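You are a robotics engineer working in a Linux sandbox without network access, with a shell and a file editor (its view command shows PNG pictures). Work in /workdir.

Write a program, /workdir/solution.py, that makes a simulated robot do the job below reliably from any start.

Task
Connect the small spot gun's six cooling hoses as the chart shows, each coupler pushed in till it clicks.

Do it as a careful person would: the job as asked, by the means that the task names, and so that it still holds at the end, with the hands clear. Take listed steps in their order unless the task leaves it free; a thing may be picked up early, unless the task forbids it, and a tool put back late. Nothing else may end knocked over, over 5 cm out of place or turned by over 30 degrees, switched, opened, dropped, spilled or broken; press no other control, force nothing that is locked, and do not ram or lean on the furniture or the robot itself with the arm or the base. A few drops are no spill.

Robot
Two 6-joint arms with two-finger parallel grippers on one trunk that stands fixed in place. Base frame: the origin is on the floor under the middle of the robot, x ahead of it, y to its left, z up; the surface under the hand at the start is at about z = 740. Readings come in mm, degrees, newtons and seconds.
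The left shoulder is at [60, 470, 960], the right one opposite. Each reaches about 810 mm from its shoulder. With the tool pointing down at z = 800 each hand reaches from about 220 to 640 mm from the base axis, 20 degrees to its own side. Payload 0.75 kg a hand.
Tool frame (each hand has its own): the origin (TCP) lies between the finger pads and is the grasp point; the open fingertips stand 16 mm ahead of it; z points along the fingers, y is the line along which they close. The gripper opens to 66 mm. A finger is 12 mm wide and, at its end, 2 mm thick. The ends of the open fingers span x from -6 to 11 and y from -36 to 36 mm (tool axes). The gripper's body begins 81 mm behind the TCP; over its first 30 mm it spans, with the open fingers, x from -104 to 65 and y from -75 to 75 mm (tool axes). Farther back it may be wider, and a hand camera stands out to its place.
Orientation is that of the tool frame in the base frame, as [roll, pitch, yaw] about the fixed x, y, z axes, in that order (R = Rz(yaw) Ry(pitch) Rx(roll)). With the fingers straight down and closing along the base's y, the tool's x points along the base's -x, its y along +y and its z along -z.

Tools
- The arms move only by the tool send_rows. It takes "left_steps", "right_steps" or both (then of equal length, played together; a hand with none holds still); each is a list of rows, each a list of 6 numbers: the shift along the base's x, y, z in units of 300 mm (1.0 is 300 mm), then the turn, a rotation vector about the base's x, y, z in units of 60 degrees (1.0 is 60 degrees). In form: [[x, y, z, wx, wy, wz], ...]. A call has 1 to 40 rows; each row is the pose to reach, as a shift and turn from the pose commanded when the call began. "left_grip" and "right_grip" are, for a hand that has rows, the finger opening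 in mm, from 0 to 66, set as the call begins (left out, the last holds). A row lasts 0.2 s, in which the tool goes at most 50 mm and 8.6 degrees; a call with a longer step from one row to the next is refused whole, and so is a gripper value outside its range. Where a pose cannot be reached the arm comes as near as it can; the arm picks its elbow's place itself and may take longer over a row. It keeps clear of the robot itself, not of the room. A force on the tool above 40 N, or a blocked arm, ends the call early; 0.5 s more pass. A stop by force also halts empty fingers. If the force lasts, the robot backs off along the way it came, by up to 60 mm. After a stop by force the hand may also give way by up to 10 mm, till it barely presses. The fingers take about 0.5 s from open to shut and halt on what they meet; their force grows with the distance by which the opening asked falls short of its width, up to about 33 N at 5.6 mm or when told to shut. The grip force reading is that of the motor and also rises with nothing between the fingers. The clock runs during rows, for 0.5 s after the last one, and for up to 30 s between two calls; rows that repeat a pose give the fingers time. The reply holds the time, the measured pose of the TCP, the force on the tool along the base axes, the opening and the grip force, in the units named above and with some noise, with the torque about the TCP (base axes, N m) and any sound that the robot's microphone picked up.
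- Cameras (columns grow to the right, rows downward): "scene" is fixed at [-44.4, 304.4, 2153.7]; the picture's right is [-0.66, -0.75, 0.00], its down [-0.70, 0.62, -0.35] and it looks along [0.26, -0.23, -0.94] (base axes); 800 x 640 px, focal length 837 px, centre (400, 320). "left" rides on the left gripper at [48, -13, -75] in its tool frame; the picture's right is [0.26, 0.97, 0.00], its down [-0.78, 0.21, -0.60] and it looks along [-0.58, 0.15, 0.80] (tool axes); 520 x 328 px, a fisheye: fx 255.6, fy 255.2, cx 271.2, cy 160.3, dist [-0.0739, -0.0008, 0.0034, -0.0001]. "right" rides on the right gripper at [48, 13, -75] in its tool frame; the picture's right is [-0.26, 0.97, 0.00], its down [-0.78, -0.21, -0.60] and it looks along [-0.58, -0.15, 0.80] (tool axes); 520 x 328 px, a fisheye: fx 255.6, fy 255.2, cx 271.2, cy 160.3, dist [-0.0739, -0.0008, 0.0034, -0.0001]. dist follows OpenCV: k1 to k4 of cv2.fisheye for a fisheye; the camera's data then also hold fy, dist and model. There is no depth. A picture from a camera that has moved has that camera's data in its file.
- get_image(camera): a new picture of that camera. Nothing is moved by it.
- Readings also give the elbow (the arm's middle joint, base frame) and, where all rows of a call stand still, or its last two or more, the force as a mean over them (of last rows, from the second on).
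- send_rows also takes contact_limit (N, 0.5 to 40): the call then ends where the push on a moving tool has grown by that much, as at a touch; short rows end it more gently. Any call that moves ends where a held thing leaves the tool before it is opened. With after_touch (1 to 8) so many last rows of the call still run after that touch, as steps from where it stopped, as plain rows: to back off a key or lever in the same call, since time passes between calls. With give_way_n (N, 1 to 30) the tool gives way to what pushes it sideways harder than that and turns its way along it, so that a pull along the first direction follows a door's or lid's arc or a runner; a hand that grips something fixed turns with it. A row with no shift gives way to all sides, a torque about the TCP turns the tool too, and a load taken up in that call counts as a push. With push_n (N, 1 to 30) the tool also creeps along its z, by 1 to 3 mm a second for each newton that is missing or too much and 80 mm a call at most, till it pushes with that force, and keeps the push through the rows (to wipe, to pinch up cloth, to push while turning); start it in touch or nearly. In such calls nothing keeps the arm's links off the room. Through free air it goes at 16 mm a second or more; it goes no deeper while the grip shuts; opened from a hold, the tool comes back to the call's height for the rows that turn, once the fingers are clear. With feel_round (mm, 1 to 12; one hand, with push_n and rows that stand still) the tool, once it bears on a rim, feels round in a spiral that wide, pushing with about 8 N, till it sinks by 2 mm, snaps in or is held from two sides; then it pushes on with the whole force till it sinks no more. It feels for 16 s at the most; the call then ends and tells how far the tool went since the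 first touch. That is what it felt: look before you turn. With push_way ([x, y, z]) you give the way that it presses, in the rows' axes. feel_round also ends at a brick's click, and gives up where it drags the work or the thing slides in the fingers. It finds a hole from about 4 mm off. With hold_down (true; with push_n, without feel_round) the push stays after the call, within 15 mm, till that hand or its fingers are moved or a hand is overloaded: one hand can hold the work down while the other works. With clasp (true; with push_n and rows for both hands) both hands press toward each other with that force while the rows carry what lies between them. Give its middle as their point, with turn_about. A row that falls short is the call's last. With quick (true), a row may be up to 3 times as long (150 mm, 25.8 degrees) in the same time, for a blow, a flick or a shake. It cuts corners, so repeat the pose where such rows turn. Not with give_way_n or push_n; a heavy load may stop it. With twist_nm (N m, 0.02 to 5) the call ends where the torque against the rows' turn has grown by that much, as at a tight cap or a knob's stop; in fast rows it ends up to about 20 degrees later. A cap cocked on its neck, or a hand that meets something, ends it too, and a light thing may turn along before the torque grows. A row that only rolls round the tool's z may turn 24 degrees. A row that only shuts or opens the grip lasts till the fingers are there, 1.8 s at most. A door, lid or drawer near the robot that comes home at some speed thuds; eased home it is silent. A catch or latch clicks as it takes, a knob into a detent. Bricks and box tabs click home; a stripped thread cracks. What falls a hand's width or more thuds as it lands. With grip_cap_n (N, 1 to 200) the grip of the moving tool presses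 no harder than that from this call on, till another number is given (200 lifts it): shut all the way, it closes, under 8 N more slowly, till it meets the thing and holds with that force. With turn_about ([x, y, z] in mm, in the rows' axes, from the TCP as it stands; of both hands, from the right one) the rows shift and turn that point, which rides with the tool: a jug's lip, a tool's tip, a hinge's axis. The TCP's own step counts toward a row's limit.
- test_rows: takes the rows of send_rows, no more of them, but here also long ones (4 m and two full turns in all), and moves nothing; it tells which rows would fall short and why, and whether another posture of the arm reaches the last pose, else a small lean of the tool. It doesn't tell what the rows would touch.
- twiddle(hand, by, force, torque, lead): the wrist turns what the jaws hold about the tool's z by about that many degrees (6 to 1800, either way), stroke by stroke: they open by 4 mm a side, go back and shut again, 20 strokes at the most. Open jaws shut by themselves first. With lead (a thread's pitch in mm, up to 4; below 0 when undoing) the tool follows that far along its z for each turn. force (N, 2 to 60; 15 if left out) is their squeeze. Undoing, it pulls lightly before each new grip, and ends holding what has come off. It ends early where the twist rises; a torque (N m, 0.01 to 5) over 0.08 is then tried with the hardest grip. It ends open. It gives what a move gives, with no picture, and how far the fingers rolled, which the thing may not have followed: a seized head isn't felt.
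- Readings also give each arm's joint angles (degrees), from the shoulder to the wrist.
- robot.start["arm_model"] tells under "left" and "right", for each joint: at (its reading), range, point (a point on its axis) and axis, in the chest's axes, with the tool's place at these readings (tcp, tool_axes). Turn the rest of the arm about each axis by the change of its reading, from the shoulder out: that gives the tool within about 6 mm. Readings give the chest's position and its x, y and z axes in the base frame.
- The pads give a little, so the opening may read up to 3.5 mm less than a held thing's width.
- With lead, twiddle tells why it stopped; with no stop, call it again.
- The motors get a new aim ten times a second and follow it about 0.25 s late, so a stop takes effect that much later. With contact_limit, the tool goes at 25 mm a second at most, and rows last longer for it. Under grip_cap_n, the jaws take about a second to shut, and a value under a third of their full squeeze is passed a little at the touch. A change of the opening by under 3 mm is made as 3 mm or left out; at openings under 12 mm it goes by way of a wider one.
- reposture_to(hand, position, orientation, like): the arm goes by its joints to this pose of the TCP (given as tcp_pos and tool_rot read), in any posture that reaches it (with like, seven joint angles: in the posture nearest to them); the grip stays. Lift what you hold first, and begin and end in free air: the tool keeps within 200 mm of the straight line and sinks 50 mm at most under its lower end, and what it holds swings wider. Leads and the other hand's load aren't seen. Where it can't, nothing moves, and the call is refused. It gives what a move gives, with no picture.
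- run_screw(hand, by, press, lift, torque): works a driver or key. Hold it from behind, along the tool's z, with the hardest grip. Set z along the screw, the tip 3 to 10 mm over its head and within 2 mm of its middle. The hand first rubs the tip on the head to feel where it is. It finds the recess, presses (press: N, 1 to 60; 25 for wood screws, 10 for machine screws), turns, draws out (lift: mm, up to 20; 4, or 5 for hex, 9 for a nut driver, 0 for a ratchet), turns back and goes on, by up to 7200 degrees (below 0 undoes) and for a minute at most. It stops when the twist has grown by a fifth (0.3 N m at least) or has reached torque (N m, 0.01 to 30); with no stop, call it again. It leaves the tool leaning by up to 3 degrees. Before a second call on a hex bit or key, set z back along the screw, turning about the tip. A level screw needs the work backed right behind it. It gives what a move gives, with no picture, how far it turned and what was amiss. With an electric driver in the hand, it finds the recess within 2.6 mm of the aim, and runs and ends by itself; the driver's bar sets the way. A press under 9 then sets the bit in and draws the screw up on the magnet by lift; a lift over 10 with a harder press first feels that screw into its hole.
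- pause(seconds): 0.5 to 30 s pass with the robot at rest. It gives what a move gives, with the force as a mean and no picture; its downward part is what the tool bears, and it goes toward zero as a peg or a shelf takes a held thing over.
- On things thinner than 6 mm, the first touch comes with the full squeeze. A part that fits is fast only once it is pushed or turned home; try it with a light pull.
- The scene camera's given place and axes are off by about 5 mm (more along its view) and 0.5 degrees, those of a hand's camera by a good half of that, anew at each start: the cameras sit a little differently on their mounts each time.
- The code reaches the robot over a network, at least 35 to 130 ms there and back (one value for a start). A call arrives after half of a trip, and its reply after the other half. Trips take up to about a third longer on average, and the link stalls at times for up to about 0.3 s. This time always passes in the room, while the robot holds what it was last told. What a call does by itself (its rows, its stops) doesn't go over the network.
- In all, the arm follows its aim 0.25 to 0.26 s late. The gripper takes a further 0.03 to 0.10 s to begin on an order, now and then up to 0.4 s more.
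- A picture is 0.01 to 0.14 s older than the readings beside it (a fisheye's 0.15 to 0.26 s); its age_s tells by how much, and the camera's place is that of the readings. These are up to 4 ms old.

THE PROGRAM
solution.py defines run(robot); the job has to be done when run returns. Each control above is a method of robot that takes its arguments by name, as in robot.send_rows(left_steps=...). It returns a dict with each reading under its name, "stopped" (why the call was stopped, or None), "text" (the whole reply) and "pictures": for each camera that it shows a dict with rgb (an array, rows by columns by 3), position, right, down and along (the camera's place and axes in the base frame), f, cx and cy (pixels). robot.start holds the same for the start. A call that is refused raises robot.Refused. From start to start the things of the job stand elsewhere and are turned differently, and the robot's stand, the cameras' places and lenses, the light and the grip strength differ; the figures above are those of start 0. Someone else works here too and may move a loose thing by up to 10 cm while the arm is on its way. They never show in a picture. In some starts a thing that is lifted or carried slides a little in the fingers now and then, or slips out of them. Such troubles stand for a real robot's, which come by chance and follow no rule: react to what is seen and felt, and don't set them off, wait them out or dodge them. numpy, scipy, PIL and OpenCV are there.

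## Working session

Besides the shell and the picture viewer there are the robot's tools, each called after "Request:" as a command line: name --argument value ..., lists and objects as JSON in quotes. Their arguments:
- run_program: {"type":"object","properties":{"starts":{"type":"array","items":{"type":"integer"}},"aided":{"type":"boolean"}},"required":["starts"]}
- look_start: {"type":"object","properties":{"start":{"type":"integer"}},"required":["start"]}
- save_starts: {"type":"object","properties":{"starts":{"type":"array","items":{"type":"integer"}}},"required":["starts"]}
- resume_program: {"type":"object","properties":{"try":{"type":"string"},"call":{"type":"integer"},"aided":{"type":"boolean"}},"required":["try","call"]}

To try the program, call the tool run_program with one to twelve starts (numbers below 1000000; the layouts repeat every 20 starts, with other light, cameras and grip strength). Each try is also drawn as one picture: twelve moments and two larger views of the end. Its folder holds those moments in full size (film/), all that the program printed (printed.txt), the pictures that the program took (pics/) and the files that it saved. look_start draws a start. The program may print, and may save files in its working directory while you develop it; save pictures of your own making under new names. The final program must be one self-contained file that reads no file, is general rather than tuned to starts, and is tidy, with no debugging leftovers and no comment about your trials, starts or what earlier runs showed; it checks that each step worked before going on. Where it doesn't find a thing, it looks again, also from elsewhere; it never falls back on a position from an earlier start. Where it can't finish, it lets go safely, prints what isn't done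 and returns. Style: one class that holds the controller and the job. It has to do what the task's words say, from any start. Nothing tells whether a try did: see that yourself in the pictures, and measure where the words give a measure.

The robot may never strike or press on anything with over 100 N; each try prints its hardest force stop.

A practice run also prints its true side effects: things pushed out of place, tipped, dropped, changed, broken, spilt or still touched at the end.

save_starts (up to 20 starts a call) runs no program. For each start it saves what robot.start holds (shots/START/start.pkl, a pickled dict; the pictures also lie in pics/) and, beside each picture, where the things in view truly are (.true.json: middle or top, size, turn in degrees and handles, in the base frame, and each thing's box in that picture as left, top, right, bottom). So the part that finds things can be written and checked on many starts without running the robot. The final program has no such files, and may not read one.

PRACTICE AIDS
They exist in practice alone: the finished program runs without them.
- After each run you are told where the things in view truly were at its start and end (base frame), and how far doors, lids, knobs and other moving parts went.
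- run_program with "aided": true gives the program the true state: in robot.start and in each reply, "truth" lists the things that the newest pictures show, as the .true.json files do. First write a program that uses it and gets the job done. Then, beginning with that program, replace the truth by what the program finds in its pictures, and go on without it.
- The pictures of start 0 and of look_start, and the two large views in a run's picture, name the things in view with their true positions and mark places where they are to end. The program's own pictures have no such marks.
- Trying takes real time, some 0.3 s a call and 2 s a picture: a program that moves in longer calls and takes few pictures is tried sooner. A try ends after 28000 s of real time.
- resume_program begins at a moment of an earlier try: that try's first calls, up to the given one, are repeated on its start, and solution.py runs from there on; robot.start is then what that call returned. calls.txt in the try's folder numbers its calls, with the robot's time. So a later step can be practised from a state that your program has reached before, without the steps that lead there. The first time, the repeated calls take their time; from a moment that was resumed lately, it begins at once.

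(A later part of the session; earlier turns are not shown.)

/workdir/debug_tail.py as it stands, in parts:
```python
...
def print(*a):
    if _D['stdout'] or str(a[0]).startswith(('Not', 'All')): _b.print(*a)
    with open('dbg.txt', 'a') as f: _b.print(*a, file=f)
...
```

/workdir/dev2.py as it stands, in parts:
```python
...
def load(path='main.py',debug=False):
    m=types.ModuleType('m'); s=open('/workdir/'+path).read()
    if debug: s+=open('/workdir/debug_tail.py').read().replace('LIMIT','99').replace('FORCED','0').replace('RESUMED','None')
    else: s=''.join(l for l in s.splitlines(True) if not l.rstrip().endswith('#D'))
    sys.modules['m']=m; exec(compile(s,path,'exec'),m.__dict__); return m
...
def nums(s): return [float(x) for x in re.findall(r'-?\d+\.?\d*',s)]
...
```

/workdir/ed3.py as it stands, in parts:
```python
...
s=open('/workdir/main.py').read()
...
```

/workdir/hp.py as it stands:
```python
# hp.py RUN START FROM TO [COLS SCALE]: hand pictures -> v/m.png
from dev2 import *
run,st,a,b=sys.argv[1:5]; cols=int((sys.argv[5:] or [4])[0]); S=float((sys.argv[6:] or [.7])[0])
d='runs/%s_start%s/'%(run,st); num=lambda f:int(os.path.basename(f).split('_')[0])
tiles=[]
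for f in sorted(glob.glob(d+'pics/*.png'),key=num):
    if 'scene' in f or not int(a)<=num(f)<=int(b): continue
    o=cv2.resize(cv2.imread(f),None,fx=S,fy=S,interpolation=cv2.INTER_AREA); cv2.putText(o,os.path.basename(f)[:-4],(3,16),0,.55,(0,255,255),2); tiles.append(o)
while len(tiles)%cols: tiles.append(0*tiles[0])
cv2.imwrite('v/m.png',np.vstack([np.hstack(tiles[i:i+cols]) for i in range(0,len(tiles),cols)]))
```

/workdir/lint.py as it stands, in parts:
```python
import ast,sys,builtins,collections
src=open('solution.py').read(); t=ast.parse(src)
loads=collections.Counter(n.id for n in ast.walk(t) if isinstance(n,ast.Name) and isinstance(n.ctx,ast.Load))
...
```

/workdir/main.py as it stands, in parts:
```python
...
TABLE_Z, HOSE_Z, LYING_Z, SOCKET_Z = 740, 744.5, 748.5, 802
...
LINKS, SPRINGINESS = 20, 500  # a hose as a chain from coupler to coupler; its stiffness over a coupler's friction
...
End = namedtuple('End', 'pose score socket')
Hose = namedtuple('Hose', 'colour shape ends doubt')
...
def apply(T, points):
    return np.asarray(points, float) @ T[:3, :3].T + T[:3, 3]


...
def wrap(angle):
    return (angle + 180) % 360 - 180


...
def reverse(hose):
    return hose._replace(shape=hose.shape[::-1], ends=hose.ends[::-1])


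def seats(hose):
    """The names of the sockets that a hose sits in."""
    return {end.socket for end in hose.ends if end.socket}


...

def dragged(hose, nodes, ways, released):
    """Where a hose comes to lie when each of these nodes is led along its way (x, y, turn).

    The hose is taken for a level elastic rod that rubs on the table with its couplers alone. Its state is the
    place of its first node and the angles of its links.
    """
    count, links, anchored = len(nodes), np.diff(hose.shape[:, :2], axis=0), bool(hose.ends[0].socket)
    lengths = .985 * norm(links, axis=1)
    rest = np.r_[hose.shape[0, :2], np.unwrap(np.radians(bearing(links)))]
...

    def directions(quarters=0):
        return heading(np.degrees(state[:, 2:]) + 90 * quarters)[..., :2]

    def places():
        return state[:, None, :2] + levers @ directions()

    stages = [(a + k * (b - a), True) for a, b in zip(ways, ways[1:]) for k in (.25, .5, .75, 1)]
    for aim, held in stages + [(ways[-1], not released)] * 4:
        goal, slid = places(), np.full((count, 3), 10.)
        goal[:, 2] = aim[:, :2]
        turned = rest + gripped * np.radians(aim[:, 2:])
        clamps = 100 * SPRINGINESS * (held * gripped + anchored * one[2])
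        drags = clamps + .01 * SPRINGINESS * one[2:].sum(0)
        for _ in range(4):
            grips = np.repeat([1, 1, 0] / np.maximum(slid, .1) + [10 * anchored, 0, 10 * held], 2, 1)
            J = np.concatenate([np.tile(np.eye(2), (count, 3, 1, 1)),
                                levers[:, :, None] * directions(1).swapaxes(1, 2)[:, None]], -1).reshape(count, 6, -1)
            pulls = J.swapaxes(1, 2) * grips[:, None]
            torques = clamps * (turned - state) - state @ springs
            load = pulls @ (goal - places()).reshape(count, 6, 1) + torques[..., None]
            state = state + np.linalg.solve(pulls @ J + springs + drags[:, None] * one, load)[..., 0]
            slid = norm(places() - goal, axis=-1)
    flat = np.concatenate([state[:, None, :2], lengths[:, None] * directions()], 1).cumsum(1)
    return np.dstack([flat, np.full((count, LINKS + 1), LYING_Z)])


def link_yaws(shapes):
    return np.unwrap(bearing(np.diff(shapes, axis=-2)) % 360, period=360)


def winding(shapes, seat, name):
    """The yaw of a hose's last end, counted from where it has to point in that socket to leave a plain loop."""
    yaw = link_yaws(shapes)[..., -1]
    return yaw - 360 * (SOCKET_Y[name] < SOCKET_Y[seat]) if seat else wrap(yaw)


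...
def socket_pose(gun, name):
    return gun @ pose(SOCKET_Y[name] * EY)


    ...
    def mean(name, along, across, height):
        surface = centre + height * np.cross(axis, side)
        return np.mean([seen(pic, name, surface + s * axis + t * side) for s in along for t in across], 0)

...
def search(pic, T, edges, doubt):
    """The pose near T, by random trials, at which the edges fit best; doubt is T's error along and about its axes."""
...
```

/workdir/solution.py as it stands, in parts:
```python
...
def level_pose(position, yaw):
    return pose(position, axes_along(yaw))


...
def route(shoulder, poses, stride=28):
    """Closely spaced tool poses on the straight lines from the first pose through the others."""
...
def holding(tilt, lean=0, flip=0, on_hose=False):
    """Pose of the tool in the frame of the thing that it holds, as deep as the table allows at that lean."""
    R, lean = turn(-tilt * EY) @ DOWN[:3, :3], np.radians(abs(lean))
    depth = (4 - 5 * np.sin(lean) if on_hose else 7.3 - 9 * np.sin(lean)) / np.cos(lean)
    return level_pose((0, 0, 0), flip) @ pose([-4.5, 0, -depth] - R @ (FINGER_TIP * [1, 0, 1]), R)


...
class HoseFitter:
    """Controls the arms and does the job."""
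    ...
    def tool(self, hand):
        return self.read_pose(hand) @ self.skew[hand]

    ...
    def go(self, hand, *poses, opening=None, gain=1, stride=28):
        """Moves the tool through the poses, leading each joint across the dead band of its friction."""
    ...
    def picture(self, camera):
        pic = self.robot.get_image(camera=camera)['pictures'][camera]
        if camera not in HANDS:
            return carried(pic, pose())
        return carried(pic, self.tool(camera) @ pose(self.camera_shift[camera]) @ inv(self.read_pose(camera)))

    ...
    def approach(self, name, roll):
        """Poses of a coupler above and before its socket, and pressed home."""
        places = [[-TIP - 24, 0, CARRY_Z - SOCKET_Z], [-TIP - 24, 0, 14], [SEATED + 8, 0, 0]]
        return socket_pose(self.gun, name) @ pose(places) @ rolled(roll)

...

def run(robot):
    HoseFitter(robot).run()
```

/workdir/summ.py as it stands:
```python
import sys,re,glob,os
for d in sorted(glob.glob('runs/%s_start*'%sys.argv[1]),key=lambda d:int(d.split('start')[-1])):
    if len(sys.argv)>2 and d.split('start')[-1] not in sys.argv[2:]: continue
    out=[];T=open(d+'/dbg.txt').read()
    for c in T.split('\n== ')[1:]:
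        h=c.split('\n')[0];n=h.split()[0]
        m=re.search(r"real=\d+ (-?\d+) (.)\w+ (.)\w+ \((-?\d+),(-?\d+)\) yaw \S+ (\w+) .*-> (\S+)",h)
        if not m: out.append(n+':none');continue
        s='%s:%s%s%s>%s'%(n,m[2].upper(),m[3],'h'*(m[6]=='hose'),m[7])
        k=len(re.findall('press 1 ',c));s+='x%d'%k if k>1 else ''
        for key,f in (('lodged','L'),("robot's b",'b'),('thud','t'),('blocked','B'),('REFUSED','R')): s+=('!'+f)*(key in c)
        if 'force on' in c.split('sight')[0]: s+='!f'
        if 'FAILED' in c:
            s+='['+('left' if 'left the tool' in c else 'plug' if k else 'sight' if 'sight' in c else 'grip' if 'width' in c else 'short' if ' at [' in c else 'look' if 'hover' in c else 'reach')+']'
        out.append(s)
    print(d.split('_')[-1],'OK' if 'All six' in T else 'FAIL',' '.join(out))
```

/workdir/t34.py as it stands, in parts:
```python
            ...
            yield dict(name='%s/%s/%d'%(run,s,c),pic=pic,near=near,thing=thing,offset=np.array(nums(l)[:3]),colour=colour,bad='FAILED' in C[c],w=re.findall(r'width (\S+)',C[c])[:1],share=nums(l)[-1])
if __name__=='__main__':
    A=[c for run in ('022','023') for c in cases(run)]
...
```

```bash
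cd /workdir && cat > moves.py <<'EOF'
# all moves of the debug runs: hoses before and after, with the plan -> moves.pkl
from dev2 import *
m=load(); out=[]
for d in sorted(glob.glob('runs/0[234]*_start*')):
    if not os.path.exists(d+'/state02.pkl') or int(d[5:8])<22: continue
    T=open(d+'/dbg.txt').read().split('\n== ')[1:]
    def st(c):
        f=d+'/state%02d.pkl'%c
        if not os.path.exists(f): return None
        S=pickle.load(open(f,'rb')); return S['state'],S['hoses']
    prev=None
    for c in T:
        h=c.split('\n')[0]; n=int(h.split()[0]); a=prev or st(n); b=prev=st(n+1)
        g=re.search(r"real=\d+ (-?\d+) (\w+) (\w+) \((-?\d+),(-?\d+)\) yaw (\S+) (\w+) .*-> (\S+) (.*)",h)
        if not g or not a or not b: continue
        out.append(dict(run=d[5:],n=n,hand=g[2],colour=g[3],at=np.array([g[4],g[5]],float),yaw=float(g[6]),on_hose=g[7]=='hose',to=g[8],goal=nums(g[9]),failed='FAILED' in c,gun=a[0]['gun'],plugged=a[0]['plugged'],before=a[1],after=b[1],head=h))
pickle.dump(out,open('moves.pkl','wb')); print(len(out))
EOF
python3 moves.py
cat > t63.py <<'EOF'
from dev2 import *
m=load(); M=pickle.load(open('moves.pkl','rb')); N=0
def H(hs): return [m.Hose(h[0],h[1],[m.End(*e) for e in h[2]],h[3] if len(h)>3 else 0) for h in hs]
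for v in M:
    A,B=H(v['before']),H(v['after']); G=np.linalg.inv(v['gun'])
    if not A: continue
    me=min(A,key=lambda h:np.linalg.norm(h.shape[:,:2]-v['at'],axis=1).min()+99*(h.colour!=v['colour']))
    room=lambda h:m.apply(G,h.shape)[:,0].min()+297
    for h in A:
        if h is me or len(m.seats(h))==2 or room(h)<12 or h.doubt>25: continue
        c=[b for b in B if b.colour==h.colour and m.seats(b)==m.seats(h)]
        dist=lambda b:min(np.linalg.norm(h.shape-b.shape[::w],axis=1).mean() for w in (1,-1))
        b=min(c,key=dist) if c else None; N+=1
        if b is None or room(b)<14 or dist(b)>120: print(v['run'],v['n'],'hose' if v['on_hose'] else 'end',v['to'],m.seats(me) or '','FAILED'*v['failed'],'| other',h.colour,round(room(h)),'->',b and (round(room(b)),round(dist(b))))
print(N)
EOF
python3 t63.py
```

```text
2388
022_start1 14 end F {'6'}  | other red 102 -> (111, 272)
022_start1 17 end 3   | other red 116 -> None
022_start10 8 end D {'5'}  | other red 95 -> (77, 158)
022_start5 3 end 4 {'B'}  | other red 170 -> (126, 167)
022_start5 10 hose ~ {'5'} FAILED | other red 176 -> (152, 238)
023_start14 1 end 4   | other blue 14 -> (13, 0)
023_start14 2 end B {'4'}  | other blue 13 -> (14, 1)
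023_start14 3 end F   | other blue 14 -> (13, 0)
023_start14 4 end 6 {'F'}  | other blue 13 -> (12, 0)
023_start14 5 end 2   | other blue 12 -> (12, 0)
023_start14 6 end C {'2'}  | other blue 12 -> (14, 0)
023_start14 7 end D   | other blue 14 -> (13, 0)
023_start14 8 end 5 {'D'}  | other blue 13 -> (14, 0)
023_start14 9 end E   | other blue 14 -> (14, 1)
023_start17 19 end D   | other blue 16 -> (13, 1)
023_start17 20 end 5 {'D'}  | other blue 13 -> (12, 2)
023_start5 7 end 3   | other blue 31 -> (12, 19)
023_start5 8 end E {'3'}  | other blue 12 -> (12, 0)
024_start28 15 hose ~ {'F'}  | other red 113 -> (-216, 185)
024_start28 26 end 6 {'F'}  | other red 70 -> None
025_start41 14 end 4 {'B'}  | other blue 17 -> (8, 3)
025_start50 2 end ~   | other blue 188 -> (55, 148)
027_start44 7 hose ~ {'6'}  | other blue 25 -> (44, 143)
031_start70 2 end ~   | other blue 188 -> (23, 157)
031_start71 7 end 3   | other red 25 -> (11, 8)
034_start110 19 end 3  FAILED | other red 25 -> (14, 12)
034_start114 1 end ~   | other blue 13 -> (13, 0)
034_start114 2 end ~   | other blue 13 -> (14, 1)
034_start114 3 end F   | other blue 14 -> (14, 0)
034_start114 4 end 6 {'F'} FAILED | other blue 14 -> (14, 0)
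034_start114 5 hose ~ {'F'}  | other blue 14 -> (14, 0)
034_start114 6 end 6 {'F'} FAILED | other blue 14 -> (14, 0)
034_start114 7 end 6 {'F'}  | other blue 14 -> (14, 0)
034_start114 8 end B   | other blue 14 -> (14, 0)
034_start114 9 hose ~ {'B'} FAILED | other blue 14 -> (14, 0)
034_start114 10 hose ~ {'B'}  | other blue 14 -> (14, 0)
034_start114 11 end 4 {'B'} FAILED | other blue 14 -> (14, 0)
034_start114 12 end 4 {'B'}  | other blue 14 -> (14, 0)
034_start114 13 end 5  FAILED | other blue 14 -> (14, 0)
034_start114 14 end E   | other blue 14 -> (14, 0)
036_start133 3 end ~   | other blue 14 -> (13, 0)
036_start133 5 end 5 {'D'} FAILED | other blue 14 -> (13, 1)
036_start133 7 end 5 {'D'}  | other blue 15 -> (13, 0)
036_start133 9 end 4 {'B'} FAILED | other blue 14 -> (11, 2)
036_start136 25 hose ~   | other blue 86 -> (-197, 230)
036_start136 25 hose ~   | other blue 23 -> (-197, 301)
036_start136 29 end ~   | other blue 109 -> None
036_start136 29 end ~   | other blue 103 -> None
036_start136 31 end ~   | other blue 100 -> None
036_start136 31 end ~   | other blue 37 -> None
036_start136 33 end ~   | other blue 108 -> None
036_start136 33 end ~   | other blue 30 -> None
036_start136 33 end ~   | other red 164 -> None
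036_start136 35 end ~   | other blue 102 -> None
036_start136 35 end ~   | other blue 35 -> None
036_start136 35 end ~   | other blue 101 -> None
036_start136 37 end ~   | other blue 110 -> None
036_start136 37 end ~   | other blue 25 -> None
036_start136 37 end ~   | other blue 70 -> None
036_start136 40 end ~   | other blue 102 -> None
036_start136 40 end ~   | other blue 27 -> None
036_start136 42 end ~   | other blue 20 -> None
036_start136 42 end ~   | other blue 73 -> None
036_start136 42 end ~   | other red 36 -> None
036_start136 42 end ~   | other red 163 -> None
036_start136 44 end ~   | other blue 110 -> None
036_start136 44 end ~   | other blue 27 -> None
036_start136 46 end B   | other blue 59 -> None
036_start136 46 end B   | other blue 21 -> None
036_start136 48 end ~  FAILED | other blue 48 -> None
036_start136 48 end ~  FAILED | other blue 112 -> None
036_start136 50 hose ~   | other blue 58 -> None
036_start136 50 hose ~   | other blue 82 -> None
036_start136 50 hose ~   | other blue 21 -> None
036_start136 52 end ~   | other blue 74 -> None
036_start136 54 hose ~  FAILED | other blue 53 -> None
036_start136 54 hose ~  FAILED | other blue 25 -> None
036_start136 56 hose ~   | other blue 113 -> None
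036_start136 58 hose ~  FAILED | other blue 53 -> None
036_start136 58 hose ~  FAILED | other blue 27 -> None
036_start136 58 hose ~  FAILED | other blue 83 -> None
036_start136 60 hose ~   | other blue 46 -> None
036_start136 60 hose ~   | other blue 112 -> None
043_start130 1 end ~   | other red 76 -> (-172, 168)
045_start136 15 hose ~ {'E'}  | other blue 48 -> (101, 174)
045_start136 24 hose ~ {'E'} FAILED | other blue 84 -> (82, 178)
5132
```

```bash
cd /workdir && cat > t64.py <<'EOF'
# foreseen push of other hoses against the true one
from dev2 import *
m=load(); M=pickle.load(open('moves.pkl','rb')); norm=np.linalg.norm
src=open('main.py').read(); i=src.index('def dragged'); j=src.index('def link_yaws')
code=src[i:j].replace('def dragged','def film').replace("    for aim, held in stages +","    out = []\n    for aim, held in stages +").replace("    flat = np","        flat = np").replace("    return np.dstack([flat, np.full((count, LINKS + 1), LYING_Z)])","        out.append(np.dstack([flat, np.full((count, LINKS + 1), LYING_Z)]))\n    return np.array(out)")
exec(code,m.__dict__)
def H(hs): return [m.Hose(h[0],h[1],[m.End(*e) for e in h[2]],h[3] if len(h)>3 else 0) for h in hs]
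def foresee(v,me):
    gun=v['gun']; k=norm(me.shape[:,:2]-v['at'],axis=1).argmin()
    if not v['on_hose'] and k<10: me=m.reverse(me); k=20
    if me.ends[1].socket: return None
    start=me.shape[k]; x=m.apply(np.linalg.inv(gun),start)[0]; out=start-max(x+70,0)*m.EX
    if v['to']!='~':
        P=m.socket_pose(gun,v['to']); spin=-m.winding(me.shape,me.ends[0].socket,v['to'])
        w=[(start,0),(out,0),(m.apply(P,-53*m.EX),spin),(m.apply(P,-15*m.EX),spin)]
    else: w=[(start,0),(out,0),(np.array(v['goal'][:2]),m.wrap(v['goal'][2]-v['yaw']))]
    return me,k,m.film(me,[k],np.array([[[*p[:2],a]] for p,a in w]),v['to']=='~')[:,0]
if __name__=='__main__':
  rows=[]
  for v in M:
    if v['failed'] or (v['to']!='~' and '~' in v['to']) or v['run'].startswith('036_start136') and v['n']>25: continue
    A,B=H(v['before']),H(v['after']); G=np.linalg.inv(v['gun'])
    if len(A)!=6 or len(A[0].shape)!=21 or max(h.doubt for h in A)>30: continue
    me=min(A,key=lambda h:norm(h.shape[:,:2]-v['at'],axis=1).min()+99*(h.colour!=v['colour']))
    r=foresee(v,me)
    if r is None: continue
    mine,k,F=r
    for h in A:
        if h is me or m.seats(h): continue
        c=[b for b in B if b.colour==h.colour and not m.seats(b)]
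        c=[b.shape[::w] for b in c for w in (1,-1)]
        if not c: continue
        b=min(c,key=lambda s:norm(h.shape-s,axis=1).mean())
        rows.append(dict(run=v['run'],n=v['n'],kind=('hose' if v['on_hose'] else 'shift') if v['to']=='~' else 'second' if m.seats(me) else 'first',k=k,seated=bool(m.seats(me)),mine=m.apply(G,mine.shape),F=m.apply(G,F),other=m.apply(G,h.shape),after=m.apply(G,b)))
  pickle.dump(rows,open('sweeps.pkl','wb')); print(len(rows))
EOF
python3 t64.py; cat > t65.py <<'EOF'
from dev2 import *
m=load(); R=pickle.load(open('sweeps.pkl','rb')); norm=np.linalg.norm
def front(shapes,ys,low):
    # least x of the shapes' low nodes near each y
    near=(abs(shapes[...,None,1]-ys)<16)&low[:,None]
    return np.where(near,shapes[...,None,0],np.inf).min(-2)
out=[]
for r in R:
    idx=np.arange(21); low=((abs(idx-r['k'])>2)|(r['kind']=='hose'))&((idx>4)|(not r['seated']))
    ys,xs=r['other'][:,1],r['other'][:,0]
    f1=front(r['F'],ys,low).min(0)
    d=norm(r['mine'][:,None,:2]-r['other'][:,:2],axis=-1).argmin(0); outside=r['mine'][d,0]>xs-6
    push=np.where(outside,np.maximum(xs-(f1-9),0),0)
    pred=(xs-push).min()+297; room=xs.min()+297; true=r['after'][:,0].min()+297
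    out.append((r['run'],r['n'],r['kind'],room,pred,true,push.max(),(xs-r['after'][:,0]).max()))
for kind in ('first','second','shift','hose'):
    print(kind)
    for lo,hi in ((-999,-20),(-20,10),(10,30),(30,50),(50,70),(70,999)):
        o=[x for x in out if x[2]==kind and lo<=x[4]<hi and x[4]<x[3]-5]
        if o: print('  pred room',lo,hi,'n',len(o),'true room',np.percentile([x[5] for x in o],[0,10,50,90]).round(),'loss',np.percentile([x[3]-x[5] for x in o],[50,75,90,100]).round())
    o=[x for x in out if x[2]==kind and x[4]>=x[3]-5]; print('  none n',len(o),'loss',np.percentile([x[3]-x[5] for x in o],[50,90,99,100]).round())
for x in out:
    if x[3]-x[5]>20 and x[5]<40: print(x[:3],np.round(x[3:]))
EOF
python3 t65.py
```

```text
3931
first
  pred room -999 -20 n 10 true room [ 8. 15. 27. 40.] loss [1. 4. 4. 8.]
  pred room -20 10 n 103 true room [14. 24. 46. 83.] loss [ 0.  3.  9. 26.]
  pred room 10 30 n 70 true room [11. 29. 57. 90.] loss [ 0.  0.  3. 25.]
  pred room 30 50 n 79 true room [ 40.  53.  74. 110.] loss [ 0.  0.  4. 34.]
  pred room 50 70 n 42 true room [ 60.  67.  79. 106.] loss [ 0.  1.  6. 26.]
  pred room 70 999 n 117 true room [ 78.  91. 155. 228.] loss [ 0.  1.  2. 44.]
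  none n 831 loss [ 0.  1. 10. 17.]
second
  pred room 10 30 n 8 true room [ 28.  28.  40. 122.] loss [0. 0. 2. 4.]
  pred room 30 50 n 128 true room [ 29.  51.  69. 103.] loss [ 0.  1.  2. 15.]
  pred room 50 70 n 192 true room [ 52.  68.  80. 122.] loss [ 0.  0.  2. 37.]
  pred room 70 999 n 205 true room [ 74.  84. 111. 173.] loss [ 0.  2. 12. 60.]
  none n 699 loss [ 0.  1.  8. 24.]
shift
  pred room -20 10 n 1 true room [-172. -172. -172. -172.] loss [249. 249. 249. 249.]
  pred room 10 30 n 9 true room [51. 64. 84. 89.] loss [-0.  1.  3.  9.]
  pred room 30 50 n 55 true room [ 32.  56.  73. 183.] loss [ 0.  0.  1. 38.]
  pred room 50 70 n 127 true room [ 64.  72.  98. 193.] loss [ 0.  0.  1. 74.]
  pred room 70 999 n 106 true room [ 76.  85. 112. 231.] loss [ 0.  0.  2. 72.]
  none n 699 loss [  0.   0.  21. 166.]
hose
  pred room -999 -20 n 14 true room [24. 25. 25. 44.] loss [0. 0. 0. 1.]
  pred room -20 10 n 7 true room [25. 25. 25. 72.] loss [0. 4. 7. 8.]
  pred room 10 30 n 32 true room [-216.   29.   55.   75.] loss [ -0.   0.   2. 329.]
  pred room 30 50 n 41 true room [46. 49. 70. 87.] loss [0. 0. 2. 4.]
  pred room 50 70 n 48 true room [ 54.  67.  79. 152.] loss [ 0.  2. 19. 36.]
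  pred room 70 999 n 48 true room [ 58.  98. 154. 230.] loss [ 0.  8. 21. 67.]
  none n 260 loss [ 0.  2. 17. 31.]
('024_start28', 15, 'hose') [ 113.   17. -216.  118.  338.]
('031_start70', 2, 'shift') [188. 188.  23.   0. 185.]
('034_start119', 9, 'first') [62.  7. 37. 56. 26.]
('036_start130', 36, 'shift') [70. 37. 32. 44. 41.]
('043_start130', 1, 'shift') [  76.    4. -172.  119.  259.]
```

```bash
cd /workdir && cat > callmap.py <<'EOF'
# callmap.py RUN START: call number of each scene picture
import sys,glob,os
d='runs/%s_start%s/'%tuple(sys.argv[1:3]); num=lambda f:int(os.path.basename(f).split('_')[0])
pics=[f for f in sorted(glob.glob(d+'pics/*.png'),key=num) if num(f)]
calls=[l.split() for l in open(d+'calls.txt') if 'get_image' in l]
print(len(pics),len(calls)); k=-1
for f,c in zip(pics,calls):
    if 'scene' in f: k+=1; print('\nsurvey',k,end=': ')
    print('%s(%s,%s)'%(c[0],os.path.basename(f)[:-4],c[1]),end=' ')
EOF
python3 callmap.py 047 209 | tail -10 | head -4; awk '$1>=508 && $1<=530' runs/047_start209/calls.txt | tr '\n' ';'
```

```text
survey 18: 461(503_scene,775.8) 463(505_right,787.9) 465(507_right,789.4) 473(515_right,802.6) 476(518_right,804.9) 
survey 19: 497(540_scene,829.2) 499(542_left,840.1) 501(544_left,841.6) 508(551_left,854.4) 511(554_left,856.8) 
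survey 20: 530(574_scene,880.8) 532(576_right,888.1) 534(578_right,889.4) 536(580_right,890.9) 544(588_right,902.6) 547(591_right,904.9) 
survey 21: 563(607_scene,924.5) 
508 854.4 s get_image;509 855.7 s send_rows;510 856.7 s send_rows;511 856.8 s get_image;512 857.9 s send_rows;513 858.9 s send_rows;514 859.9 s send_rows;515 860.9 s send_rows;516 861.9 s send_rows;517 862.9 s send_rows;518 863.8 s send_rows;519 864.8 s send_rows;520 865.8 s send_rows;521 866.8 s send_rows;522 867.8 s send_rows;523 868.7 s send_rows;524 869.7 s send_rows;525 870.8 s send_rows;526 871.8 s send_rows;527 872.9 s send_rows;528 874.3 s send_rows;529 880.6 s send_rows;530 880.8 s get_image;
```

```bash
cd /workdir && awk '$1>=497 && $1<=509' runs/047_start209/calls.txt | tr '\n' ';'; python3 hp.py 047 209 541 556 4 .7
cat > mk_film.py <<'EOF'
import sys
s=open('final_046.py').read()
s+='''

def run(robot):
    f = HoseFitter(robot); hand = 'left'; f.gun = level_pose([487, 90, 802], 0)
    n = [0]
    def shot():
        n[0] += 1; cv2.imwrite('way%02d.png' % n[0], f.picture('scene')['rgb'][..., ::-1])
        print(n[0], f.tool(hand)[:3, 3].round(), f.reading[hand + '_ft_force'], f.reading[hand + '_width'])
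    shot()
    held = holding(20); now = f.tool(hand) @ inv(held); a, b, _ = f.approach('5', 0)
    ways = WAYS
    R = route(f.shoulder[hand], [f.tool(hand)] + [w @ held for w in ways], 40)
    for T in R[2::3].tolist() + [R[-1]]:
        f.go(hand, np.array(T), stride=20); shot()
'''.replace('WAYS',sys.argv[1])
open('solution.py','w').write(s)
EOF
python3 mk_film.py "[a, b]"
```

```text
497 829.2 s get_image;498 840.1 s send_rows;499 840.1 s get_image;500 841.6 s send_rows;501 841.6 s get_image;502 842.9 s send_rows;503 843.9 s send_rows;504 844.8 s send_rows;505 846.0 s send_rows;506 848.8 s send_rows;507 854.3 s send_rows;508 854.4 s get_image;509 855.7 s send_rows;
```

View /workdir/v/m.png

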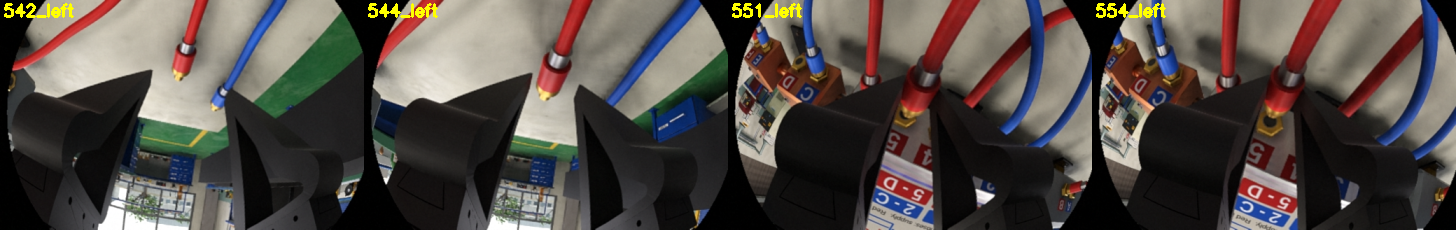

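Request:
resume_program --try "047_start209" --call 506

```text
start 209: the program crashed; ended at 849 s after 0 calls; force stops 16, the hardest at 59 N; side effects: gh red hose a is still touched; picture: runs/048_start209/film.png
truly, at the start (base frame, mm): blue cooling hose middle [251.0, -143.0, 745.0]; blue hose coupler middle [217.0, 105.0, 748.0], turned 8.0 degrees; blue hose coupler middle [286.0, -390.0, 748.0], turned 8.0 degrees; blue cooling hose middle [253.0, 56.0, 745.0]; blue hose coupler middle [234.0, 306.0, 748.0], turned 4.0 degrees; blue hose coupler middle [271.0, -193.0, 748.0], turned 4.0 degrees; blue cooling hose middle [454.0, -168.0, 751.0]; blue hose coupler middle [468.0, 78.0, 748.0], turned -4.0 degrees; blue hose coupler middle [394.0, -408.0, 748.0], turned 144.0 degrees; red cooling hose middle [300.0, 68.0, 745.0]; red hose coupler middle [272.0, 317.0, 748.0], turned 7.0 degrees; red hose coupler middle [328.0, -180.0, 748.0], turned 7.0 degrees; red cooling hose middle [411.0, -145.0, 748.0]; red hose coupler middle [365.0, 100.0, 748.0], turned 14.0 degrees; red hose coupler middle [460.0, -390.0, 749.0], turned -75.0 degrees; red cooling hose middle [441.0, 103.0, 745.0]
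truly, at the end (base frame, mm): blue cooling hose middle [363.0, -132.0, 783.0]; blue hose coupler middle [472.0, 18.0, 802.0], turned -84.0 degrees; blue hose coupler middle [472.0, -285.0, 802.0], turned -91.0 degrees; blue cooling hose middle [246.0, 57.0, 745.0]; blue hose coupler middle [235.0, 306.0, 749.0], turned 3.0 degrees; blue hose coupler middle [268.0, -192.0, 749.0], turned -172.0 degrees; blue cooling hose middle [352.0, -56.0, 773.0]; blue hose coupler middle [472.0, 54.0, 802.0], turned -88.0 degrees; blue hose coupler middle [472.0, -155.0, 802.0], turned 90.0 degrees; red cooling hose middle [284.0, 17.0, 787.0]; red hose coupler middle [286.0, 255.0, 854.0], turned 178.0 degrees; red hose coupler middle [286.0, -227.0, 749.0], turned 0.0 degrees; red cooling hose middle [351.0, -205.0, 782.0]; red hose coupler middle [472.0, -89.0, 802.0], turned 115.0 degrees; red hose coupler middle [471.0, -321.0, 802.0], turned 91.0 degrees; red cooling hose middle [355.0, 100.0, 771.0]
Traceback (most recent call last):
  File "solution.py", line 1586, in run
    f = HoseFitter(robot); hand = 'left'; f.gun = level_pose([487, 90, 802], 0)
  File "solution.py", line 831, in __init__
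    eye = np.array(robot.start['pictures']['scene']['position'])
                   ~~~~~~~~~~~~~~~~~~~~~~~^^^^^^^^^
KeyError: 'scene'
```

```bash
cd /workdir && sed -i "s/    f = HoseFitter(robot); hand/    robot.start['pictures'] = robot.get_image(camera='scene')['pictures']; robot.start.setdefault('arm_model', MODEL)\n    f = HoseFitter(robot); hand/; s/\.replace('WAYS',sys.argv\[1\])/.replace('WAYS',sys.argv[1]).replace('MODEL',repr(__import__('pickle').load(open('shots\/9\/start.pkl','rb'))['arm_model']))/" mk_film.py && python3 mk_film.py "[a, b]" && tail -14 solution.py | cut -c1-220
```

```text
def run(robot):
    robot.start['pictures'] = robot.get_image(camera='scene')['pictures']; robot.start.setdefault('arm_model', {'left': {'at': [50.97, 12.05, 0.0, 82.1, 0.02, 86.63, 50.86], 'range': [[-175.0, 175.0], [-104.0, 70.0], [0.
    f = HoseFitter(robot); hand = 'left'; f.gun = level_pose([487, 90, 802], 0)
    n = [0]
    def shot():
        n[0] += 1; cv2.imwrite('way%02d.png' % n[0], f.picture('scene')['rgb'][..., ::-1])
        print(n[0], f.tool(hand)[:3, 3].round(), f.reading[hand + '_ft_force'], f.reading[hand + '_width'])
    shot()
    held = holding(20); now = f.tool(hand) @ inv(held); a, b, _ = f.approach('5', 0)
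    ways = [a, b]
    R = route(f.shoulder[hand], [f.tool(hand)] + [w @ held for w in ways], 40)
    for T in R[2::3].tolist() + [R[-1]]:
        f.go(hand, np.array(T), stride=20); shot()
```

Request:
resume_program --try "047_start209" --call 506

```text
start 209: the program ran to its end; ended at 861 s after 18 calls; force stops 0; side effects: gh blue hose a on the floor; gh blue hose b on the floor; gh red hose a is still touched; picture: runs/049_start209/film.png
truly, at the start (base frame, mm): blue cooling hose middle [251.0, -143.0, 745.0]; blue hose coupler middle [217.0, 105.0, 748.0], turned 8.0 degrees; blue hose coupler middle [286.0, -390.0, 748.0], turned 8.0 degrees; blue cooling hose middle [253.0, 56.0, 745.0]; blue hose coupler middle [234.0, 306.0, 748.0], turned 4.0 degrees; blue hose coupler middle [271.0, -193.0, 748.0], turned 4.0 degrees; blue cooling hose middle [454.0, -168.0, 751.0]; blue hose coupler middle [468.0, 78.0, 748.0], turned -4.0 degrees; blue hose coupler middle [394.0, -408.0, 748.0], turned 144.0 degrees; red cooling hose middle [300.0, 68.0, 745.0]; red hose coupler middle [272.0, 317.0, 748.0], turned 7.0 degrees; red hose coupler middle [328.0, -180.0, 748.0], turned 7.0 degrees; red cooling hose middle [411.0, -145.0, 748.0]; red hose coupler middle [365.0, 100.0, 748.0], turned 14.0 degrees; red hose coupler middle [460.0, -390.0, 749.0], turned -75.0 degrees; red cooling hose middle [441.0, 103.0, 745.0]
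truly, at the end (base frame, mm): blue cooling hose middle [363.0, -132.0, 783.0]; blue hose coupler middle [472.0, 18.0, 802.0], turned -84.0 degrees; blue hose coupler middle [472.0, -285.0, 802.0], turned -91.0 degrees; blue cooling hose middle [193.0, -91.0, 48.0]; blue cooling hose middle [352.0, -56.0, 773.0]; blue hose coupler middle [472.0, 54.0, 802.0], turned -88.0 degrees; blue hose coupler middle [472.0, -155.0, 802.0], turned 90.0 degrees; red cooling hose middle [271.0, -131.0, 770.0]; red hose coupler middle [434.0, -46.0, 809.0], turned 114.0 degrees; red hose coupler middle [301.0, -324.0, 749.0], turned -144.0 degrees; red cooling hose middle [351.0, -205.0, 782.0]; red hose coupler middle [472.0, -89.0, 802.0], turned 113.0 degrees; red hose coupler middle [471.0, -321.0, 802.0], turned 91.0 degrees; red cooling hose middle [355.0, 100.0, 771.0]; red hose coupler middle [470.0, 220.0, 802.0], turned 90.0 degrees; red hose coupler middle [472.0, -18.0, 802.0], turned 94.0 degrees
1 [284. 249. 863.] [-2.8, 3.7, -8.5] 15.4
2 [306. 201. 866.] [-7.6, 11.8, 1.2] 15.4
3 [328. 161. 863.] [-8.1, 11.7, 1.4] 15.4
4 [350. 112. 863.] [-7.8, 14.4, 0.6] 15.4
5 [372.  67. 862.] [-9.6, 16.8, 0.7] 15.4
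6 [393.  21. 863.] [-11.7, 21.3, -1.2] 15.4
7 [416. -25. 863.] [-16.9, 28.1, -1.9] 15.4
8 [430. -47. 832.] [-8.6, 15.6, 2.0] 15.4
9 [430. -48. 820.] [-9.6, 17.1, 1.7] 15.4
```

```bash
cd /workdir && cp final_046.py solution.py && cat > ways.py <<'EOF'
import sys,glob,cv2,numpy as np
F=sorted(glob.glob('runs/%s/way*.png'%sys.argv[1])); x0,x1,y0,y1=map(int,sys.argv[2:6])
t=[cv2.imread(f)[y0:y1,x0:x1] for f in F]
while len(t)%3: t.append(0*t[0])
cv2.imwrite('v/m.png',np.vstack([np.hstack(t[i:i+3]) for i in range(0,len(t),3)]))
EOF
python3 ways.py 049_start209 120 640 170 470
```

```text
(no output)
```

View /workdir/v/m.png

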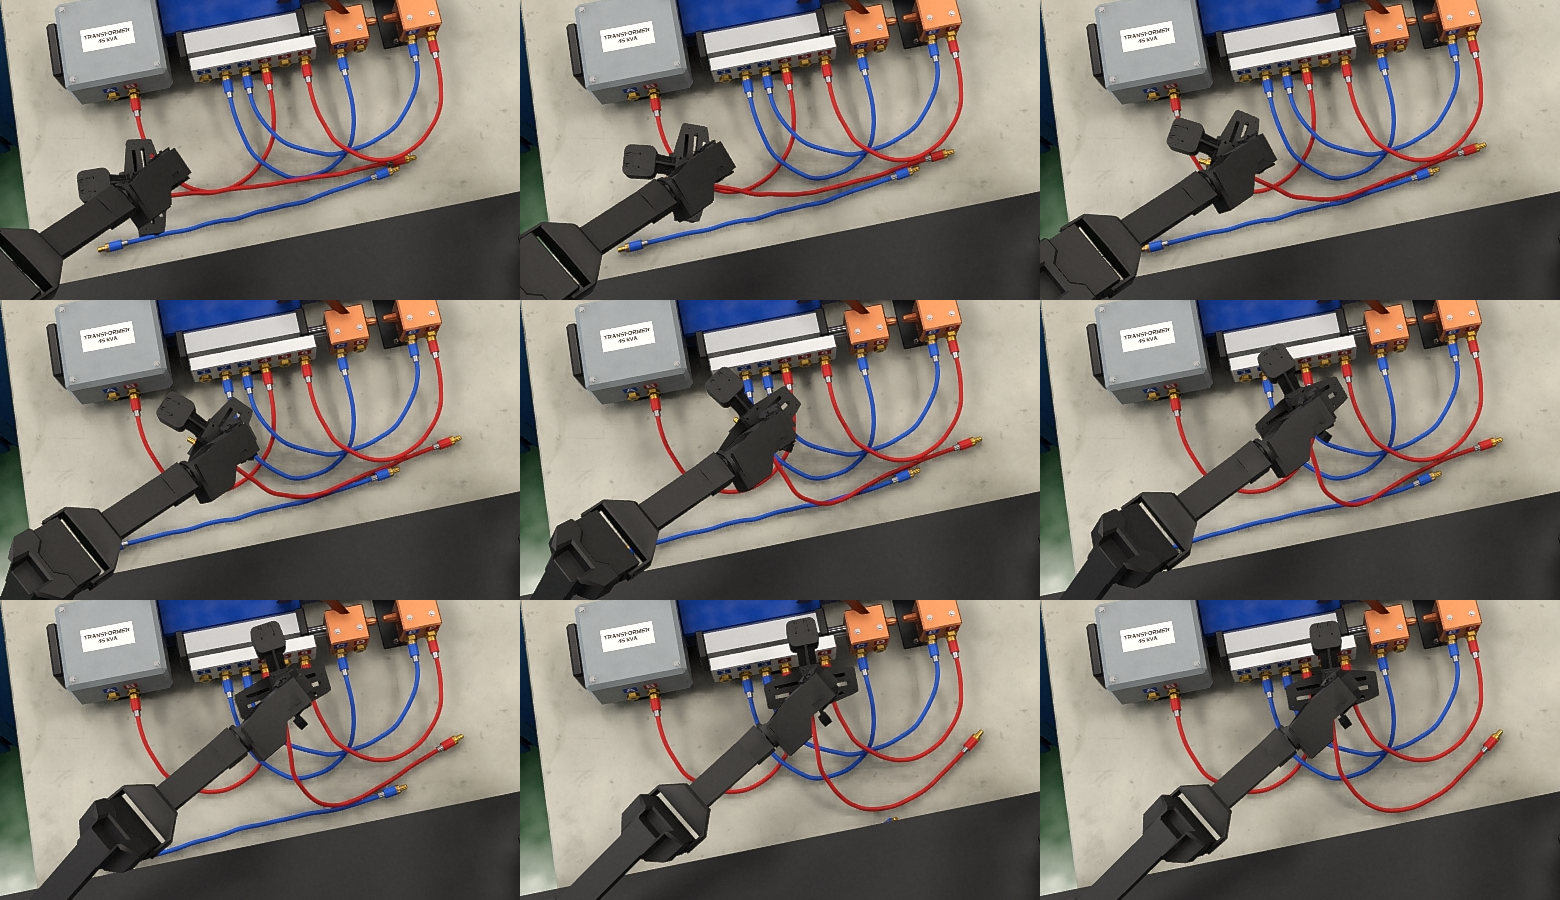

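```bash
cd /workdir && cat > t66.py <<'EOF'
from t64 import *
import collections
cnt=collections.Counter(); seen_=collections.Counter()
for v in M:
    if int(v['run'][:3]) in (26,27,28,29,30,33,35,44): continue
    A,B=H(v['before']),H(v['after']); G=np.linalg.inv(v['gun'])
    if len(A)!=6: continue
    me=min(A,key=lambda h:norm(h.shape[:,:2]-v['at'],axis=1).min()+99*(h.colour!=v['colour']))
    kind=('hose' if v['on_hose'] else 'end')+('_half' if m.seats(me) else '_loose')+'>'+('~' if v['to']=='~' else 'un' if '~' in v['to'] else 'plug'); cnt[kind]+=1
    def room(h):
        p=m.apply(G,h.shape); return min(p[:,0].min()+297,359-p[:,1].max())
    ra,rb=min(map(room,A)),min(map(room,B))
    if ra>5 and rb<3 and seen_[v['run']]<2:
        seen_[v['run']]+=1; w=min(B,key=room); p=m.apply(G,w.shape); ok='All six' in open('runs/'+v['run']+'/dbg.txt').read()
        print(v['run'],v['n'],kind,'FAILED'*v['failed'],'room',round(ra),'->',round(rb),'near' if p[:,0].min()+297<359-p[:,1].max() else 'left','victim','same' if w.colour==me.colour else 'OTHER',m.seats(w) or '','doubt',round(w.doubt),'try','ok' if ok else 'LOST')
print(cnt)
EOF
python3 t66.py; for r in 031 034 036; do python3 summ.py $r | grep FAIL | cut -c1-420; done
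```

```text
022_start7 16 hose_half>~  room 7 -> 1 left victim same  doubt 0 try ok
023_start13 19 end_half>un  room 84 -> -5 near victim same {'3'} doubt 10 try ok
023_start15 19 end_half>un  room 87 -> -194 near victim same {'A'} doubt 40 try LOST
023_start19 21 end_half>un  room 95 -> -22 near victim same {'D'} doubt 16 try LOST
023_start19 24 hose_half>~  room 88 -> -154 near victim same {'D'} doubt 24 try LOST
023_start5 15 end_half>un  room 86 -> -2 near victim same {'3'} doubt 10 try ok
024_start22 13 end_loose>plug FAILED room 62 -> -305 near victim same  doubt 43 try LOST
024_start25 17 hose_half>~  room 81 -> -144 near victim same {'B'} doubt 39 try ok
024_start28 15 hose_half>~  room 85 -> -216 near victim same  doubt 29 try LOST
024_start31 24 hose_half>~  room 87 -> -164 near victim same {'D'} doubt 39 try ok
025_start44 15 end_loose>plug  room 8 -> -202 near victim same {'6'} doubt 27 try LOST
025_start44 26 end_half>un  room 24 -> -409 near victim same  doubt 46 try LOST
025_start48 17 end_loose>~  room 52 -> -10 near victim same  doubt 9 try ok
031_start64 20 hose_half>~  room 12 -> -5 near victim same {'A'} doubt 31 try ok
031_start66 16 end_loose>plug  room 55 -> -2 near victim same {'3'} doubt 32 try ok
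031_start73 6 end_loose>plug FAILED room 17 -> -72 near victim same  doubt 10 try ok
034_start119 18 end_loose>~  room 47 -> -2 left victim same  doubt 25 try ok
start67 FAIL 1:Rr>Fx2 2:Rr>6 3:Rr>D[look] 4:Rr>D[look] 5:Lr>~ 6:Rr>D[look] 7:Rr>D[look] 8:Lrh>~ 9:Lr>5x2 10:Rr>D!f[look] 11:Rr>D 12:Lb>3 13:Rb>E 14:Lb>1 15:Lb>A[left] 16:Lb>A 17:Lbh>~ 18:Lb>2x2 19:Rb>~ 20:Rb>C 21:Rr>5~!L 22:Rr>5[sight] 23:Lr>5 24:none 25:none 26:none 27:none 28:none 29:none
start71 FAIL 1:Lr>~ 2:Rr>~ 3:Rr>~ 4:Rr>F 5:Rr>6 6:Lr>~ 7:Lb>3 8:Rbh>~[grip] 9:Rbh>~[grip] 10:Rbh>~[look] 11:Lbh>~[look] 12:Lbh>~[look] 13:Rbh>~!t 14:Rb>E 15:Lr>B 16:Rr>4 17:Lb>2 18:Rb>Cx2 19:Rb>1 20:Lb>A 21:none 22:none 23:none 24:none 25:none 26:none
start101 FAIL 
start107 FAIL 1:Lr>~ 2:Rr>~ 3:Rr>~ 4:Lrh>~!f[grip] 5:Lr>~ 6:Rb>E 7:Lb>3 8:Rr>~[look] 9:Rr>~[look] 10:Rr>~[look] 11:Rr>~[look] 12:Rr>~[look] 13:Rr>~[look] 14:Rr>D 15:Lr>5 16:Rr>~[look] 17:Rr>~[look] 18:Rr>~[look] 19:Rr>~[look] 20:Rr>~[look] 21:Rr>~[look] 22:Rr>~[look] 23:Rb>C 24:Lb>2 25:Rr>~[look] 26:Rr>~[look] 27:Rr>~[look] 28:Rr>~[look] 29:Rr>~[look] 30:Rr>~[look] 31:Rr>~[look] 32:Rr>F 33:Rr>6x2 34:Rr>~[look] 35:Rr>
start130 FAIL 1:Lb>~[grip] 2:Rr>~ 3:Lr>~ 4:Lr>~ 5:Lr>5 6:Rr>D 7:Rb>~ 8:Lrh>~!f 9:Lrh>~ 10:Rb>E 11:Lb>3x2!L 12:Lr>B 13:Lr>4[left] 14:Lr>4!b[short] 15:Lr>4!b[short] 16:Lr>4!b 17:Rb>~ 18:Rb>~ 19:Rb>~ 20:Lb>A 21:Lb>1!b[sight] 22:Lb>1 23:Rb>~[left] 24:Rbh>~ 25:Rb>~ 26:Rbh>~ 27:Rb>~ 28:Rbh>~ 29:Lb>~[look] 30:Rb>~ 31:Lb>~[look] 32:Rb>~ 33:Rb>~ 34:Rb>~ 35:Rbh>~ 36:Rb>~ 37:Rb>~ 38:Rbh>~ 39:Lb>~[look] 40:Lb>~[look] 41:Lb>~[loo
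start136 FAIL 1:Rr>~ 2:Lrh>~[look] 3:Rrh>~[look] 4:Lrh>~[look] 5:Rrh>~[look] 6:Rrh>~[look] 7:Lrh>~[look] 8:Rrh>~!f 9:Rrh>~ 10:Rrh>~ 11:Lbh>~ 12:Rb>E 13:Rbh>~[look] 14:Lbh>~ 15:Lbh>~[look] 16:Rbh>~ 17:Rbh>~[look] 18:Lbh>~ 19:Rbh>~[look] 20:Rb>E~!L 21:Rb>C 22:Lrh>~[look] 23:Rrh>~[grip] 24:none 25:Rbh>~ 26:Lb>1x2 27:Lb>1~!L!R 28:none 29:Lb>~ 30:none 31:Lb>~ 32:none 33:Lr>~ 34:none 35:Rr>~ 36:none 37:Rr>~ 38:Rrh>~[look] Traceback (most recent call last):
  File "/workdir/t66.py", line 12, in <module>
    ra,rb=min(map(room,A)),min(map(room,B))
                           ~~~^^^^^^^^^^^^^
ValueError: min() iterable argument is empty
```

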